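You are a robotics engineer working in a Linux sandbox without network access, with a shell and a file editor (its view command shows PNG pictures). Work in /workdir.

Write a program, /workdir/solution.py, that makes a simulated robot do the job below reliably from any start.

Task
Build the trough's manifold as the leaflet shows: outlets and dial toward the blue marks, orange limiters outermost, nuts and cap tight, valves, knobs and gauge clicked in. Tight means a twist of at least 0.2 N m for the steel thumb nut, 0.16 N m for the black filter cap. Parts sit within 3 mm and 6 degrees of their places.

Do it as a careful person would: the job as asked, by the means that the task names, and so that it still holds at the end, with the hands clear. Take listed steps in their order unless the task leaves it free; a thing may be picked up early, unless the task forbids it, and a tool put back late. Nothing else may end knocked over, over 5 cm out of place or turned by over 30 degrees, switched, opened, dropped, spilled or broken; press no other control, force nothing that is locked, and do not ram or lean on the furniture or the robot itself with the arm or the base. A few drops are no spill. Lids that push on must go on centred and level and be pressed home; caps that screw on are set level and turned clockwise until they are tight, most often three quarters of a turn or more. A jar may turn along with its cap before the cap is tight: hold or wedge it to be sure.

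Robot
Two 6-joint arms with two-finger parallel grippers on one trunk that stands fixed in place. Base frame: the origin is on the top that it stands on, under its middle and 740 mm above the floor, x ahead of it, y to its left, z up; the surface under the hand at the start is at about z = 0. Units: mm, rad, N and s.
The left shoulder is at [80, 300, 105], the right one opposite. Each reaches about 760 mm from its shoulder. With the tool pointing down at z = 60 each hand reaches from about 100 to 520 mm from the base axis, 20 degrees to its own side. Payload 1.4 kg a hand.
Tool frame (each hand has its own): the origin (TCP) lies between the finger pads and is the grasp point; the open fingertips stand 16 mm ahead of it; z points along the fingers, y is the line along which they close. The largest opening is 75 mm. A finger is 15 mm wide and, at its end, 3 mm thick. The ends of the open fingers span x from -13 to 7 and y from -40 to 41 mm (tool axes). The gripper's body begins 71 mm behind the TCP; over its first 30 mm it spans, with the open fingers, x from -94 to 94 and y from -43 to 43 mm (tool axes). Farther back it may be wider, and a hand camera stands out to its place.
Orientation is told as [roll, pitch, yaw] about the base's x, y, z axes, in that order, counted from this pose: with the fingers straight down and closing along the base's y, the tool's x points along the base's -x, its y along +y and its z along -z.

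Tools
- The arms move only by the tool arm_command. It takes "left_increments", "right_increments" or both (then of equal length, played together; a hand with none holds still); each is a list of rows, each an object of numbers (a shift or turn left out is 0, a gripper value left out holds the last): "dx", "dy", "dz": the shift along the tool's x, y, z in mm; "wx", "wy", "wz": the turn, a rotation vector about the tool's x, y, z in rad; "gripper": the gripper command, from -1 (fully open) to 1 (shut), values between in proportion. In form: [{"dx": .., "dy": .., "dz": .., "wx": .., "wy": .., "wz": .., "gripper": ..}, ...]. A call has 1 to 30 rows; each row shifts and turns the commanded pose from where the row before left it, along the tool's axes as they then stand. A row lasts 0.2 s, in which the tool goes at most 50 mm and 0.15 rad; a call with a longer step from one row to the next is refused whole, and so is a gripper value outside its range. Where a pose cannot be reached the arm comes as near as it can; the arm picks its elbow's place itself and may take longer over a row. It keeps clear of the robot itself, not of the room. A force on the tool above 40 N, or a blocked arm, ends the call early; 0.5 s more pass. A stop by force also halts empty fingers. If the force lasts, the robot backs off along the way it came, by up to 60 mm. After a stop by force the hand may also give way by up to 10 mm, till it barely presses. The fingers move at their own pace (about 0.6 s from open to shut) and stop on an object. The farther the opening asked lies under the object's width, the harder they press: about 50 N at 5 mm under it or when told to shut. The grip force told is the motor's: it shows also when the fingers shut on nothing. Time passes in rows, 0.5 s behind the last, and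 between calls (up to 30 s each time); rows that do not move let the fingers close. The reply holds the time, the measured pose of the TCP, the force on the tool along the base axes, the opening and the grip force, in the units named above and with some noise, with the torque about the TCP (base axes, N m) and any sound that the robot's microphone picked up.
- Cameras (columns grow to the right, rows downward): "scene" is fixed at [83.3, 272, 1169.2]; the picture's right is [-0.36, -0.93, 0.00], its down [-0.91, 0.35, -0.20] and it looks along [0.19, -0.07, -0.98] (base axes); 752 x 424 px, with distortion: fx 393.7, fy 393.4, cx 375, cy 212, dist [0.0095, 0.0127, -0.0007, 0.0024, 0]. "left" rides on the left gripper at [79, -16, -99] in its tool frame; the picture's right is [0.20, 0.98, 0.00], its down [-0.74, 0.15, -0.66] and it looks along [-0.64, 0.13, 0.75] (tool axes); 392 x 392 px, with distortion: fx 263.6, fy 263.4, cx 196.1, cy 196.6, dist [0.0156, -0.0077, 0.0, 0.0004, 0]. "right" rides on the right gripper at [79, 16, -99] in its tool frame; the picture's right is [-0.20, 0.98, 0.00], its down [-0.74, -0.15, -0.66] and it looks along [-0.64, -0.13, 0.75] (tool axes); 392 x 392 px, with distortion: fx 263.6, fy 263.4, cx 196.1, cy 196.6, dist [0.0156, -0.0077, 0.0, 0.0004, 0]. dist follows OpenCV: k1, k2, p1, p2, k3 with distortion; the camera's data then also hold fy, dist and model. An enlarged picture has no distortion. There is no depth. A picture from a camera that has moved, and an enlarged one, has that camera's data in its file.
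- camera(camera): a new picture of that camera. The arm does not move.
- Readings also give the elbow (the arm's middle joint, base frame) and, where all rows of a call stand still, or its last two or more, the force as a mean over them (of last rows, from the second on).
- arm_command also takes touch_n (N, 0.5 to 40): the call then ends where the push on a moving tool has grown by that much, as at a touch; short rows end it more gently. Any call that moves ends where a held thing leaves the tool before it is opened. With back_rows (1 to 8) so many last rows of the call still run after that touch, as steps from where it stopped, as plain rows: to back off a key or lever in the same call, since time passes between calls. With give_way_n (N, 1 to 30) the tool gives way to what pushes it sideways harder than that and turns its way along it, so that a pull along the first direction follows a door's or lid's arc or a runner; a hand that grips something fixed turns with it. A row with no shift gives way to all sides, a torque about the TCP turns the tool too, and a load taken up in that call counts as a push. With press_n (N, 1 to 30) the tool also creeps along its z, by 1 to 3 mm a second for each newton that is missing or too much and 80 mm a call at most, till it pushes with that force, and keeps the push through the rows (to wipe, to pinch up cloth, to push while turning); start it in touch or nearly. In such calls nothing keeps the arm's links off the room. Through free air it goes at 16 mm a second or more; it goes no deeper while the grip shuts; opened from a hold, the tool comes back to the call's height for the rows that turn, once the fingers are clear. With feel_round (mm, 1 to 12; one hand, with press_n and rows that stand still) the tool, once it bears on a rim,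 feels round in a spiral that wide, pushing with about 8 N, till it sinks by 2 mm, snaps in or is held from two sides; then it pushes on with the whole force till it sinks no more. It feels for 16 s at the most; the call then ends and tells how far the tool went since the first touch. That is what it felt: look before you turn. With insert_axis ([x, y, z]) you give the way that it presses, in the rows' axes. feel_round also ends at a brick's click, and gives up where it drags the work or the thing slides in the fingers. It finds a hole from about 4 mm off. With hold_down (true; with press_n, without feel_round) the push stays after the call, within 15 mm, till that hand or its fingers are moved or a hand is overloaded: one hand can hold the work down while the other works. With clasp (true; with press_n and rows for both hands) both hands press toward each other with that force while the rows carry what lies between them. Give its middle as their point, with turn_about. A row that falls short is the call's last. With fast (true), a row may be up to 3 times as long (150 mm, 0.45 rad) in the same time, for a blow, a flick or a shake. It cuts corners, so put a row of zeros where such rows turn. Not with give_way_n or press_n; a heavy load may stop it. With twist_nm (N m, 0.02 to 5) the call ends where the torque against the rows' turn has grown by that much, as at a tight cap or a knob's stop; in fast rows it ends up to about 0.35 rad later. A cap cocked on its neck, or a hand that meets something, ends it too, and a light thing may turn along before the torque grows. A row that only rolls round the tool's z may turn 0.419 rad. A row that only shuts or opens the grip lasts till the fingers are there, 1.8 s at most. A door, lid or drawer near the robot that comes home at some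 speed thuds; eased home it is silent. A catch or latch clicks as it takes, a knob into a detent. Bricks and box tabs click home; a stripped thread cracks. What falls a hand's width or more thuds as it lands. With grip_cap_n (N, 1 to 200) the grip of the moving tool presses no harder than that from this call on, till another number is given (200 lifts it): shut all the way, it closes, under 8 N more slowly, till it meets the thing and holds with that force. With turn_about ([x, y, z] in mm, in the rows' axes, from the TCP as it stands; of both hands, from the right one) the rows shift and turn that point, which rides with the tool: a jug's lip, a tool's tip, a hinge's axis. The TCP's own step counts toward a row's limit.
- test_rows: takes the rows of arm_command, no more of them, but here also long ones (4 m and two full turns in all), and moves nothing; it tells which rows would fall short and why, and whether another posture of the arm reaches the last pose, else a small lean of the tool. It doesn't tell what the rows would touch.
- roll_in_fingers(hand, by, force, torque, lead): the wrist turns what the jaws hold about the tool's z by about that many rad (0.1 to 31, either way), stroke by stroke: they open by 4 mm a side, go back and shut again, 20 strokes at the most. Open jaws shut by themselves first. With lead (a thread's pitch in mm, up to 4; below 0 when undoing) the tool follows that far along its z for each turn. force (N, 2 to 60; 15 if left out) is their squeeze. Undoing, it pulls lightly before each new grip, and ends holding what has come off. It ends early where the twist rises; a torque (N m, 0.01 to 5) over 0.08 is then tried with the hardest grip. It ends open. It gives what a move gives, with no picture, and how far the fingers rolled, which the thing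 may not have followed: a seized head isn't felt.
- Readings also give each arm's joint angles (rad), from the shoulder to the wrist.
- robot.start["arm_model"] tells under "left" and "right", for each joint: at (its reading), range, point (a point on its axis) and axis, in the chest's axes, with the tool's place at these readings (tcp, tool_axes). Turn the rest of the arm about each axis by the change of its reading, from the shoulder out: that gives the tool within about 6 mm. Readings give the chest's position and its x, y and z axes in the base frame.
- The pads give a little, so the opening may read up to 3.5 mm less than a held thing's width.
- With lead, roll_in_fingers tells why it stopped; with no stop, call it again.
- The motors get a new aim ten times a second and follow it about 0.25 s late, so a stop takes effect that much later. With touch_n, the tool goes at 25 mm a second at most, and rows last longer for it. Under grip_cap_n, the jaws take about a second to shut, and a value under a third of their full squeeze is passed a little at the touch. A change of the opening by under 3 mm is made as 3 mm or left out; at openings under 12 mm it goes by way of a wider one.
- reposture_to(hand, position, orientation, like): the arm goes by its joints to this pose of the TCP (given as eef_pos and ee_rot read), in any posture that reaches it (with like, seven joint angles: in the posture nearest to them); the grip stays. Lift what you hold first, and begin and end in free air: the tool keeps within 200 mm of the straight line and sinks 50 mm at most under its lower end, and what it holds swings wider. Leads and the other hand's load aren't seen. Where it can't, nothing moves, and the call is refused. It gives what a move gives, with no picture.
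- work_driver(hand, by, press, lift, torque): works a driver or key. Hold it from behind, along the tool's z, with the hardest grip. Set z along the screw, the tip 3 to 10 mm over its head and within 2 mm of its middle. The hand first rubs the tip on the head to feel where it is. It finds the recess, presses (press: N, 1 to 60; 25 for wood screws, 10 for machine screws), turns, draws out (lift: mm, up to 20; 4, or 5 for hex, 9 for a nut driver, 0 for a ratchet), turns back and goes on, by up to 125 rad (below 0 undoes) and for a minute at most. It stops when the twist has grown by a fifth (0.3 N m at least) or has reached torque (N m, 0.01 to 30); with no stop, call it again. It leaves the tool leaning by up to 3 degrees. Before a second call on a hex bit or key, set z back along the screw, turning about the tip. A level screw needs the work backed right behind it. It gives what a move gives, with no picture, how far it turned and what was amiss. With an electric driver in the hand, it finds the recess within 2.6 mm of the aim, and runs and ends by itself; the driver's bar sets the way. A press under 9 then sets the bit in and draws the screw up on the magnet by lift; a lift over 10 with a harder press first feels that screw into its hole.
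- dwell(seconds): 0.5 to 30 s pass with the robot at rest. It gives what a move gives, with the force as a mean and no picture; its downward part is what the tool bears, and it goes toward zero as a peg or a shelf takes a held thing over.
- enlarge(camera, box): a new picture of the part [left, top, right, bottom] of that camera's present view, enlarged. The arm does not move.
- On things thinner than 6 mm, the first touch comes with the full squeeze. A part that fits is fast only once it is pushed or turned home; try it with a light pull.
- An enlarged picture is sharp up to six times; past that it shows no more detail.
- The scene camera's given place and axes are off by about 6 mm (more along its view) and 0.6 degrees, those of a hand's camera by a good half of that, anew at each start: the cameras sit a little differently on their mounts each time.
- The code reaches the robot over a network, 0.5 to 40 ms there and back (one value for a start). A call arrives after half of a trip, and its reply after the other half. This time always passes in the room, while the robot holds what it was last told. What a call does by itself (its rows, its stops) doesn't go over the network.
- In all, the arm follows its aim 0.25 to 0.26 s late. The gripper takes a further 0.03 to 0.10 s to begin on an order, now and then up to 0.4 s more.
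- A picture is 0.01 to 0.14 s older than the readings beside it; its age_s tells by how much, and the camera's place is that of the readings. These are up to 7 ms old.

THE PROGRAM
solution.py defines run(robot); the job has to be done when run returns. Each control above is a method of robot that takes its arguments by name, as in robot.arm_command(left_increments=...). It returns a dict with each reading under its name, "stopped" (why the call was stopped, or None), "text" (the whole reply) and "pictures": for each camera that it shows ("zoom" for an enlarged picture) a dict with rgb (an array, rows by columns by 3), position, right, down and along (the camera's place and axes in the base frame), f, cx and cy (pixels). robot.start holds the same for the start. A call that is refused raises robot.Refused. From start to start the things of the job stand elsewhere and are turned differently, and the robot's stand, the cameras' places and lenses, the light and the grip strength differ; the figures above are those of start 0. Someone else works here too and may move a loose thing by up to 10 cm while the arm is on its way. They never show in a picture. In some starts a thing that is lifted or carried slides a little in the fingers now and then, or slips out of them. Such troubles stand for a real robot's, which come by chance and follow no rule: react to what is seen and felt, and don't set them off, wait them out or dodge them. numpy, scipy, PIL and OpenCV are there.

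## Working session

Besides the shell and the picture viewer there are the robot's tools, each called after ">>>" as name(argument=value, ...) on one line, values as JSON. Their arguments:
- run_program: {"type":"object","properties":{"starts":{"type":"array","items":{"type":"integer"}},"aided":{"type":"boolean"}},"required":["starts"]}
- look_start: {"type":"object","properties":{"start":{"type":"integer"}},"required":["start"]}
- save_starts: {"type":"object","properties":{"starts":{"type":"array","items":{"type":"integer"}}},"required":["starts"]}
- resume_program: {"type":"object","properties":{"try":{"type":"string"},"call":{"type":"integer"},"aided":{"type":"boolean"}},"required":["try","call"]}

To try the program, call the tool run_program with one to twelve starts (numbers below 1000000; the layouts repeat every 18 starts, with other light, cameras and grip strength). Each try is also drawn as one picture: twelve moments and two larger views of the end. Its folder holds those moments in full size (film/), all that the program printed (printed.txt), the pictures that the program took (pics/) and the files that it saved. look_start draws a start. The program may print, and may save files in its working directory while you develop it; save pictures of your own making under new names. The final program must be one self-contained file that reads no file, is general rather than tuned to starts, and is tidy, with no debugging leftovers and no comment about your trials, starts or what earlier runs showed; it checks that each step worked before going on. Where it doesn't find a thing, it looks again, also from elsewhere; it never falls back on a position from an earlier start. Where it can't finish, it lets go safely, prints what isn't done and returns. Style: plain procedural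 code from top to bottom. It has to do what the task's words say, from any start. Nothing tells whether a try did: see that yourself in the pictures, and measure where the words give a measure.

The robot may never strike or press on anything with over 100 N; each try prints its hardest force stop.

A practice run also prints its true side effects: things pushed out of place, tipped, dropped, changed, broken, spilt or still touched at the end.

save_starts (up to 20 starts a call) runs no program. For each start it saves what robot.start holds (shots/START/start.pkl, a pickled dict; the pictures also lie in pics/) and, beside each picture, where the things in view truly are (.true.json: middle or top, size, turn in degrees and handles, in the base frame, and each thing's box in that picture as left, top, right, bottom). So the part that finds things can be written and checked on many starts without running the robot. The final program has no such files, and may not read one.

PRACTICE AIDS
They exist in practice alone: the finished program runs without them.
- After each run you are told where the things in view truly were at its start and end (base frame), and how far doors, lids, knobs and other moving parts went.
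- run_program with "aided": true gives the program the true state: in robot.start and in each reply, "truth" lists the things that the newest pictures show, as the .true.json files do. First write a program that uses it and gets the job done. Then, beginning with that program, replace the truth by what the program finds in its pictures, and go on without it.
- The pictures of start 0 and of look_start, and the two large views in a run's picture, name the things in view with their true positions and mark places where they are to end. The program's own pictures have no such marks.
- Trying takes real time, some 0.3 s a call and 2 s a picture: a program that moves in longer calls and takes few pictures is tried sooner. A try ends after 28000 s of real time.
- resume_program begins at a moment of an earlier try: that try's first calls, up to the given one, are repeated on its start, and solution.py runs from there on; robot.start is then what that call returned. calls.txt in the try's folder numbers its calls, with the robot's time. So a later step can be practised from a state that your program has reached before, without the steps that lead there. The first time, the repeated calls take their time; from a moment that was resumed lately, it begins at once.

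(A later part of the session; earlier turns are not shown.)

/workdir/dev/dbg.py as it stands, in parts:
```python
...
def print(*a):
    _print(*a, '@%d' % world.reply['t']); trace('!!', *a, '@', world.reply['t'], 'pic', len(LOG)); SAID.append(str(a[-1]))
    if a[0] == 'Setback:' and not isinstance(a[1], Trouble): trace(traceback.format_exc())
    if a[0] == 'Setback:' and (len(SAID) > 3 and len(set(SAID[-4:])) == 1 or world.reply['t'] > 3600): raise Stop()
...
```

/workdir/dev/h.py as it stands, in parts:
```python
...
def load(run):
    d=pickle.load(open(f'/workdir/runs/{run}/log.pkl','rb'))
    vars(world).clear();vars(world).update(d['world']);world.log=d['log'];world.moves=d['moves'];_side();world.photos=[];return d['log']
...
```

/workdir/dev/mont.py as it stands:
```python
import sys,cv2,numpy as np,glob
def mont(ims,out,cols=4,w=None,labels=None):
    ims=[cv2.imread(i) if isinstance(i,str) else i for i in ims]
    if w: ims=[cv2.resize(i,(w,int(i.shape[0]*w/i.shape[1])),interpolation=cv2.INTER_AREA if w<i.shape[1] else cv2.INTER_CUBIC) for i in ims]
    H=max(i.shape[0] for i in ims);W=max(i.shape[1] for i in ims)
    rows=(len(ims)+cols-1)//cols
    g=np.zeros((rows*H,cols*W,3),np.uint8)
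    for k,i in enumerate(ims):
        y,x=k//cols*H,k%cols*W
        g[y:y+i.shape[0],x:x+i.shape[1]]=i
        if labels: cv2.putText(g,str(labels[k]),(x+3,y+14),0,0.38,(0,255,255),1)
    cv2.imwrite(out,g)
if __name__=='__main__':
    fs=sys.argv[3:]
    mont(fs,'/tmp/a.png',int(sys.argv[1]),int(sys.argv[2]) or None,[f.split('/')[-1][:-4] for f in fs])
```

```bash
cd /workdir; cat dev/dbg.py; for t in 039_start110 039_start120 039_start123 039_start125 036_start36; do echo == $t; grep -B16 -A3 'pressed 34' runs/$t/trace.txt | cut -c1-130; done; echo == ok; grep -B16 -A3 'pressed 14' runs/040_start204/trace.txt | head -42 | cut -c1-130
```

```text
# ================= development only
import pickle, time, os, glob, traceback
np.set_printoptions(precision=1, suppress=True, linewidth=200)
LOG, MOVES = [], []
_out = open('trace.txt', 'w', buffering=1)
_print = print
def trace(*a): _print(*a, file=_out)
SAID = []
class Stop(Exception): pass
def print(*a):
    _print(*a, '@%d' % world.reply['t']); trace('!!', *a, '@', world.reply['t'], 'pic', len(LOG)); SAID.append(str(a[-1]))
    if a[0] == 'Setback:' and not isinstance(a[1], Trouble): trace(traceback.format_exc())
    if a[0] == 'Setback:' and (len(SAID) > 3 and len(set(SAID[-4:])) == 1 or world.reply['t'] > 3600): raise Stop()
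_view_of = view_of
def view_of(arm, picture):
    v = _view_of(arm, picture)
    pic = dict(picture); pic['rgb'] = cv2.imencode('.jpg', picture['rgb'], [cv2.IMWRITE_JPEG_QUALITY, 97, cv2.IMWRITE_JPEG_SAMPLING_FACTOR, cv2.IMWRITE_JPEG_SAMPLING_FACTOR_444])[1]
    LOG.append(dict(arm=arm.name, pic=pic, width=arm.width, errors=arm.errors.copy(), wood=arm.wood.copy(), t=world.reply['t'], tag=getattr(world, 'tag', None),
                    held=arm.held and (arm.held.part.kind, arm.held.p, arm.held.R)))
    v.index = len(LOG) - 1
    return v
_close_up = close_up
def close_up(*a, **k):
    v = _close_up(*a, **k); LOG[-1]['range'] = v.range
    return v
_find_shape = find_shape
def find_shape(view, form, poses, within, spread, covers=()):
    fit = _find_shape(view, form, poses, within, spread, covers)
    LOG[view.index].setdefault('fits', []).append(dict(form=form, poses=poses if len(poses) < 12 else poses[:1], within=within, spread=spread, covers=covers, fit=fit, cam=(view.p, view.R, view.tool_p, view.tool_R)))
    if world.pipe is not None: _out.write('#%d' % view.index)
    return fit
_take_readings = take_readings
def take_readings(reply):
    _take_readings(reply)
    MOVES.append(dict({k: v for k, v in reply.items() if k != 'pictures'}, aims=[a.aim for a in world.arms], reads=[a.read for a in world.arms], tag=getattr(world, 'tag', None)))
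    for l in reply['text'].split('\n'):
        if l.startswith('heard'): trace('   ', l)
def frozen():
    return {k: v for k, v in vars(world).items() if k not in ('robot', 'photos', 'heard')}
def save():
    pickle.dump(dict(world=frozen(), log=LOG, moves=MOVES), open('log.pkl', 'wb'))
def _key(r): return np.r_[r['t'], r['left_eef_pos'], r['right_eef_pos']]
def checkpoint(name):
    rest(0.5)
    run = os.path.basename(os.getcwd())
    trace('=== CHECKPOINT', name, 't', world.reply['t'], 'cpu', round(time.process_time()))
    pickle.dump((_key(world.reply), pickle.dumps(frozen())), open(f'/workdir/ck/{run}_{name}.pkl', 'wb'))
def begin(robot):
    """True if resumed"""
    if robot.start.get('t', 0) < 1:
        set_up(robot); return False
    found = [(pickle.load(open(f, 'rb')), f) for f in sorted(glob.glob('/workdir/ck/*_%s_*.pkl' % os.path.basename(os.getcwd()).split('_')[1]))[::-1]]
    (key, data), f = min(found, key=lambda x: length(x[0][0] - _key(robot.start)))
    _print('resumed', f, length(key - _key(robot.start)).round(1))
    assert length(key - _key(robot.start)) < 3
    vars(world).update(pickle.loads(data)); world.robot = robot; world.photos = []; world.heard = ''
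    for arm in world.arms:
        arm.told.side = arm.side; arm.parked = PARKED * [arm.side, 1, 1, 1, 1, 1]
        for k, v in dict(looks=[], refused=[], came_from=arm.q).items(): vars(arm).setdefault(k, v)
    take_readings(robot.start)
    return True
LIMIT = 99
def run(robot):
    try:
        if not begin(robot):
            world.steps = leaflet_steps(); persist(survey)
        done = 0
        while world.steps and done < LIMIT:
            checkpoint('%02d%s' % (18 - len(world.steps), world.steps[0].kind))
            persist(do_step, world.steps[0]); world.steps.pop(0); done += 1
        checkpoint('%02dend' % (18 - len(world.steps)))
        print('BUILT' if not world.steps else 'LIMIT')
    except (Trouble, Stop):
        print('NOT DONE', len(world.steps), world.steps[0].kind)
    except Exception:
        print(traceback.format_exc()[-700:])
    finally:
        save()
    try: persist(stand_clear)
    except (Trouble, Stop): print('not clear')
== 039_start110
  settled [-0.8  0.4 -3.1] [ 2.  8. -4.  4.  2.  0.]
#424  held [-0.  0. -0.] [-2. -4. -1.] 0.94 184 33.3
#425  site [0.3 0.5 0.3] [ 1. -2.  3.] 0.84 96
  settled [0.3 0.4 3. ] [-0. -2. -7.  3. -1.  1.]
  entry [4.2]
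    heard: snap
  depth [10.4]
  aside [-0.5 -0.3]
  settled [ 0.3  1.7 -1.4] [ 4. -1.  7. -4. -1. -0.]
#426  site [-2.  -0.5  1. ] [ 2. -2.  2.] 0.82 119
#427  see knob [-0.5 -0.3 -1.3] 0.94 0.92 212
  stands [-0.3  0.1 -0.5] 72.5 0.4 -0.1
  settled [-0.2  0.4 -0.2] [-1.  3. -2.  4. -3. -1.]
  sunk [ 0.2 -0.4  0.1]
  down [ 0.2 -0.3 -0.1]
  gripped knob 33.8 45.0
  pressed 34 False 0.7
#428  site [-1.9  0.6  0.9] [2. 0. 6.] 0.84 117
#429  see knob [-0.5 -0.3 -0.8] 0.94 0.92 211
  stands [-0.2  0.  -0. ] 72.5 0.3 -0.3
== 039_start120
#374  site [-2.2 -2.2  1.1] [ 3. -2.  1.] 0.83 149
  settled [ 0.5 -0.5 -1.4] [-1.  6. -5.  6.  1. -2.]
#375  held [ 0. -0. -0.] [1. 1. 0.] 0.93 178 33.6
#376  site [ 0.2 -0.2  0.2] [ 1. -1. -1.] 0.89 115
  entry [7.]
  depth [7.8]
  aside [-0.3  1. ]
    heard: snap
  settled [ 0.5  0.5 -0.7] [ 1.  3. -0.  0. -2. -2.]
#377  site [-0.7 -0.6  1.3] [ 5. -2. 14.] 0.82 103
#378  see knob [-0.3 -0.4  0.2] 0.94 0.92 203
  stands [-0.3 -0.1  0.8] 73.8 0.4 -0.8
  settled [-0.5  1.5  0.3] [ 2. -5.  5.  1.  0.  2.]
  sunk [ 1.2 -1.2  0.3]
  down [ 1.3 -1.   0. ]
  gripped knob 33.9 45.0
  pressed 34 False 0.5
#379  site [-0.9 -0.1  1.1] [ 6. -2. 13.] 0.81 103
#380  see knob [-0.2 -0.4 -0.6] 0.91 0.92 197
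  stands [-0.2 -0.1 -0. ] 73.7 0.3 -0.7
== 039_start123
#455  site [-0.1 -1.6  2. ] [ 7. -4. -6.] 0.83 196
  settled [-0.8  0.5  2.5] [ 3. -1. -7.  7.  3. -0.]
#456  held [-0.  -0.   0.1] [ 0. -0. -0.] 0.82 119 33.5
#457  site [-0.5  0.  -0.4] [ 1. -0.  0.] 0.83 188
  entry [5.7]
  depth [9.4]
  aside [-1.4  0.6]
    heard: snap
  settled [ 0.9 -0.4  0.6] [ 1.  4. -6.  3.  2. -3.]
#458  site [-0.3 -2.6  1.4] [-2. -4. -3.] 0.75 133
#459  see knob [-0.2 -0.1 -0.3] 0.95 0.96 207
  stands [-0.2 -0.  -0.5] 72.5 0.2 0.2
  settled [ 0.6 -0.8 -0. ] [-2. -1.  1. -5. -1. -0.]
  sunk [ 0.4 -0.6  0.6]
  down [ 0.4 -0.6  0.7]
  gripped knob 33.5 53.9
  pressed 34 False 0.6
#460  site [-0.5 -1.4  1.5] [-1. -2. -1.] 0.77 137
#461  see knob [-0.1  0.   0.1] 0.93 0.96 202
  stands [-0.1  0.   0.1] 72.6 0.3 0.1
== 039_start125
  settled [-0.3 -1.2  0.7] [-2. -1. -1.  5.  1. -1.]
#349  held [-0.1  0.  -0. ] [-0. -2. -0.] 0.88 150 33.8
#350  site [-0.7  0.1 -0.3] [-0. -3. -2.] 0.79 154
  settled [ 0.9 -0.3 -0.4] [-1.  1.  0. -2.  3.  2.]
  entry [5.2]
  depth [9.5]
  aside [-0.3  0.3]
    heard: snap
  settled [-1.   0.  -0.6] [ 0. -2.  5. -2. -3. -2.]
#351  site [-2.   0.   0.7] [-3. -5. 22.] 0.82 170
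#352  see knob [-0.2 -0.6 -0.1] 0.91 0.92 204
  stands [-0.3 -0.2  0.8] 73.8 0.5 -1.3
  settled [ 0.7 -0.1  0.1] [-1.  1. -2. -0.  0.  2.]
  sunk [0.2 0.5 2.1]
  down [0.8 0.4 2.5]
  gripped knob 33.8 46.9
  pressed 34 False 0.1
#353  site [-2.7  0.6  0.9] [-3. -6. 24.] 0.81 171
#354  see knob [-0.2 -0.6 -0.8] 0.91 0.92 205
  stands [-0.3 -0.2 -0.1] 73.7 0.5 -1.4
== 036_start36
#430  held [-0.  -0.5 -0.3] [ 6. -4. -3.] 0.78 117 33.5
#431  held [ 0.4 -0.  -0.4] [-2. 12.  1.] 0.78 117 33.5
#432  site [-2.4 -1.4  1.1] [-3.  4. -5.] 0.8 253
  settled [ 1.7 -0.3 -2.2] [-3.  9. -9.  4.  0. -5.]
#433  held [-0.   0.   0.1] [ 0.  1. -0.] 0.79 117 33.5
#434  site [ 1.3 -1.   0.4] [ 3. -2. -3.] 0.76 217
  settled [ 0.1 -0.   2.8] [ 0. -2. -7.  5.  1.  1.]
  entry [6.7]
    heard: snap
  depth [10.3]
#435  site [-2.3 -0.6  1. ] [ 1. -5. -4.] 0.8 163
#436  see knob [-0.1 -0.3 -1.3] 0.91 0.94 202
  stands [-0.  -0.1 -0.8] 72.2 0.4 0.2
  settled [ 1.1 -0.8  1.4] [  0.   5. -11.   6.   1.  -2.]
  down [-0.7  1.4  1.4]
  gripped knob 33.5 49.8
  pressed 34 False 0.5
#437  site [-2.  -0.3  1.1] [ 0. -4. -2.] 0.78 152
#438  see knob [-0.1 -0.3 -0.5] 0.91 0.92 201
  stands [-0.  -0.1  0.1] 72.2 0.4 0.1
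--
#441  held [ 0.4  0.1 -0.5] [-1.  5.  1.] 0.75 110 33.8
#442  site [-2.6 -2.  -0.2] [-0. -4. -2.] 0.79 170
  settled [-0.6 -1.4 -2.9] [-2.  0.  8. -1. -5. -1.]
#443  held [-0.1 -0.2  0.1] [ 6.  3. -3.] 0.76 111 33.8
#444  site [ 1.5 -0.2  1.2] [ 2.  2. -3.] 0.78 143
  settled [ 0.6 -0.3 -0.4] [-2.  1. -0. -0. -3. -2.]
  entry [7.]
  depth [9.2]
    heard: snap
#445  site [-2.1 -0.4  0.7] [ 1. -4. -2.] 0.81 116
#446  see knob [-0.5 -0.2  0. ] 0.91 0.92 201
  stands [-0.3  0.1  0.8] 73.8 0.4 0.1
  settled [-1.  -2.5 -0.1] [-8. -2.  3. -5.  0.  1.]
  settled [-0.3 -1.5  0.4] [-5.  1. -3.  2. -1.  2.]
  down [-1.2  0.9  0.9]
  gripped knob 33.8 50.0
  pressed 34 False 0.4
#447  site [-2.2  0.1  0.9] [ 2. -4. -1.] 0.8 114
#448  see knob [-0.5 -0.1 -0.6] 0.91 0.92 201
  stands [-0.3  0.1 -0. ] 73.7 0.4 0.0
== ok
#365  site [ 0.2  0.7 -0.1] [1. 3. 1.] 0.73 144
  entry [3.5]
  depth [3.6]
  stir
  entry [6.5]
  depth [7.]
  aside [1.9 0.1]
  settled [-0.   0.8  1.4] [ 1. -2. -4.  6. -2. -4.]
#366  site [-0.9 -0.8  1. ] [-2. -4.  4.] 0.79 113
#367  see knob [ 0.4  0.3 -0.3] 0.93 0.97 205
  stands [ 0.3 -0.   0.3] 73.3 0.4 -0.2
  settled [ 0.5 -1.1 -0.9] [-2.  3. -1. -4.  0.  2.]
  sunk [1.  0.  1.2]
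  down [ 0.6 -0.5  0.9]
  gripped knob 33.8 49.9
    heard: snap
  pressed 14 True 0.5
#368  site [-1.5 -0.4  0.5] [-1. -2.  3.] 0.79 113
#369  see knob [ 0.2  0.3 -1.7] 0.93 0.95 208
  stands [ 0.1  0.  -1.2] 72.2 0.3 -0.2
--
  settled [-0.6 -0.1 -0.7] [-1.  3. -2.  3.  1.  1.]
  entry [4.1]
  depth [4.3]
  stir
  entry [7.4]
  depth [8.1]
  aside [1.4 1.3]
  settled [0.1 0.1 1.2] [-1. -0. -4.  3. -3. -5.]
#376  site [-1.   1.4  1.6] [ 0. -8.  5.] 0.8 164
#377  see knob [-0.1 -0.2 -0.2] 0.91 0.99 203
  stands [-0.1 -0.   0.2] 73.2 0.5 -0.3
  settled [-0.3  0.2 -1.5] [-1. -4. 11. -9. -0.  3.]
  sunk [-0.3 -0.3  2.1]
  down [ 0.4 -0.1  1.6]
  gripped knob 33.5 50.0
    heard: snap
  pressed 14 True 1.0
#378  site [-0.6  2.9  1.1] [ 2. -6.  8.] 0.78 156
#379  see knob [-0.1 -0.3 -1.5] 0.9 0.96 200
  stands [ 0.  -0.1 -1. ] 72.2 0.3 -0.5
--
```

```bash
cd /workdir; cat > /tmp/snd.py <<'E'
exec(open('/workdir/dev/h.py').read())
for r in ('039_start110','039_start120','039_start125'):
    d=pickle.load(open(f'/workdir/runs/{r}/log.pkl','rb'))
    print(r,d.keys(),len(d['moves']))
    print(str(d['moves'][-30])[:900])
    break
E
python /tmp/snd.py
```

```text
039_start110 dict_keys(['world', 'log', 'moves']) 1148
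{'stopped': None, 'text': "t: 2551.9\nleft_eef_pos: [325.3, 333.5, 121.9]\nleft_ee_rot: [-0.035, 0.834, 1.881]\nleft_contact_force: [-2.1, -1.5, -0.7]\nleft_ft_torque: [0.01, -0.01, 0.02]\nleft_grip_width: 38.8\nleft_grip_force: 44.1\nleft_joint angles: [-0.693, 0.185, 0.0, 2.009, 1.299, 0.796, 1.059]\nleft_elbow: [112.9, 344.0, 365.0]\nright_eef_pos: [166.6, -410.1, 281.3]\nright_ee_rot: [0.032, -0.801, -0.82]\nright_contact_force: [0.6, 0.0, 0.8]\nright_ft_torque: [0.04, 0.03, -0.01]\nright_grip_width: 44.4\nright_grip_force: 0.2\nright_joint angles: [-0.86, -0.759, 0.0, 1.756, 1.346, 1.51, -0.028]\nright_elbow: [-45.9, -177.0, 297.0]\nleft joints allow a turn about the tool's z of: [3.316, -0.873]\nchest position: [-0.0, 0.1, 105.0]\nchest axes: [[1.0, 0.0, 0.0], [0.0, 1.0, 0.0], [0.0, 0.0, 1.0]]", 't': 2551.9, 'left_eef_pos': [325.3, 333.5, 121.9], 'left_ee_rot': [-0.035, 0.834, 1.88
```

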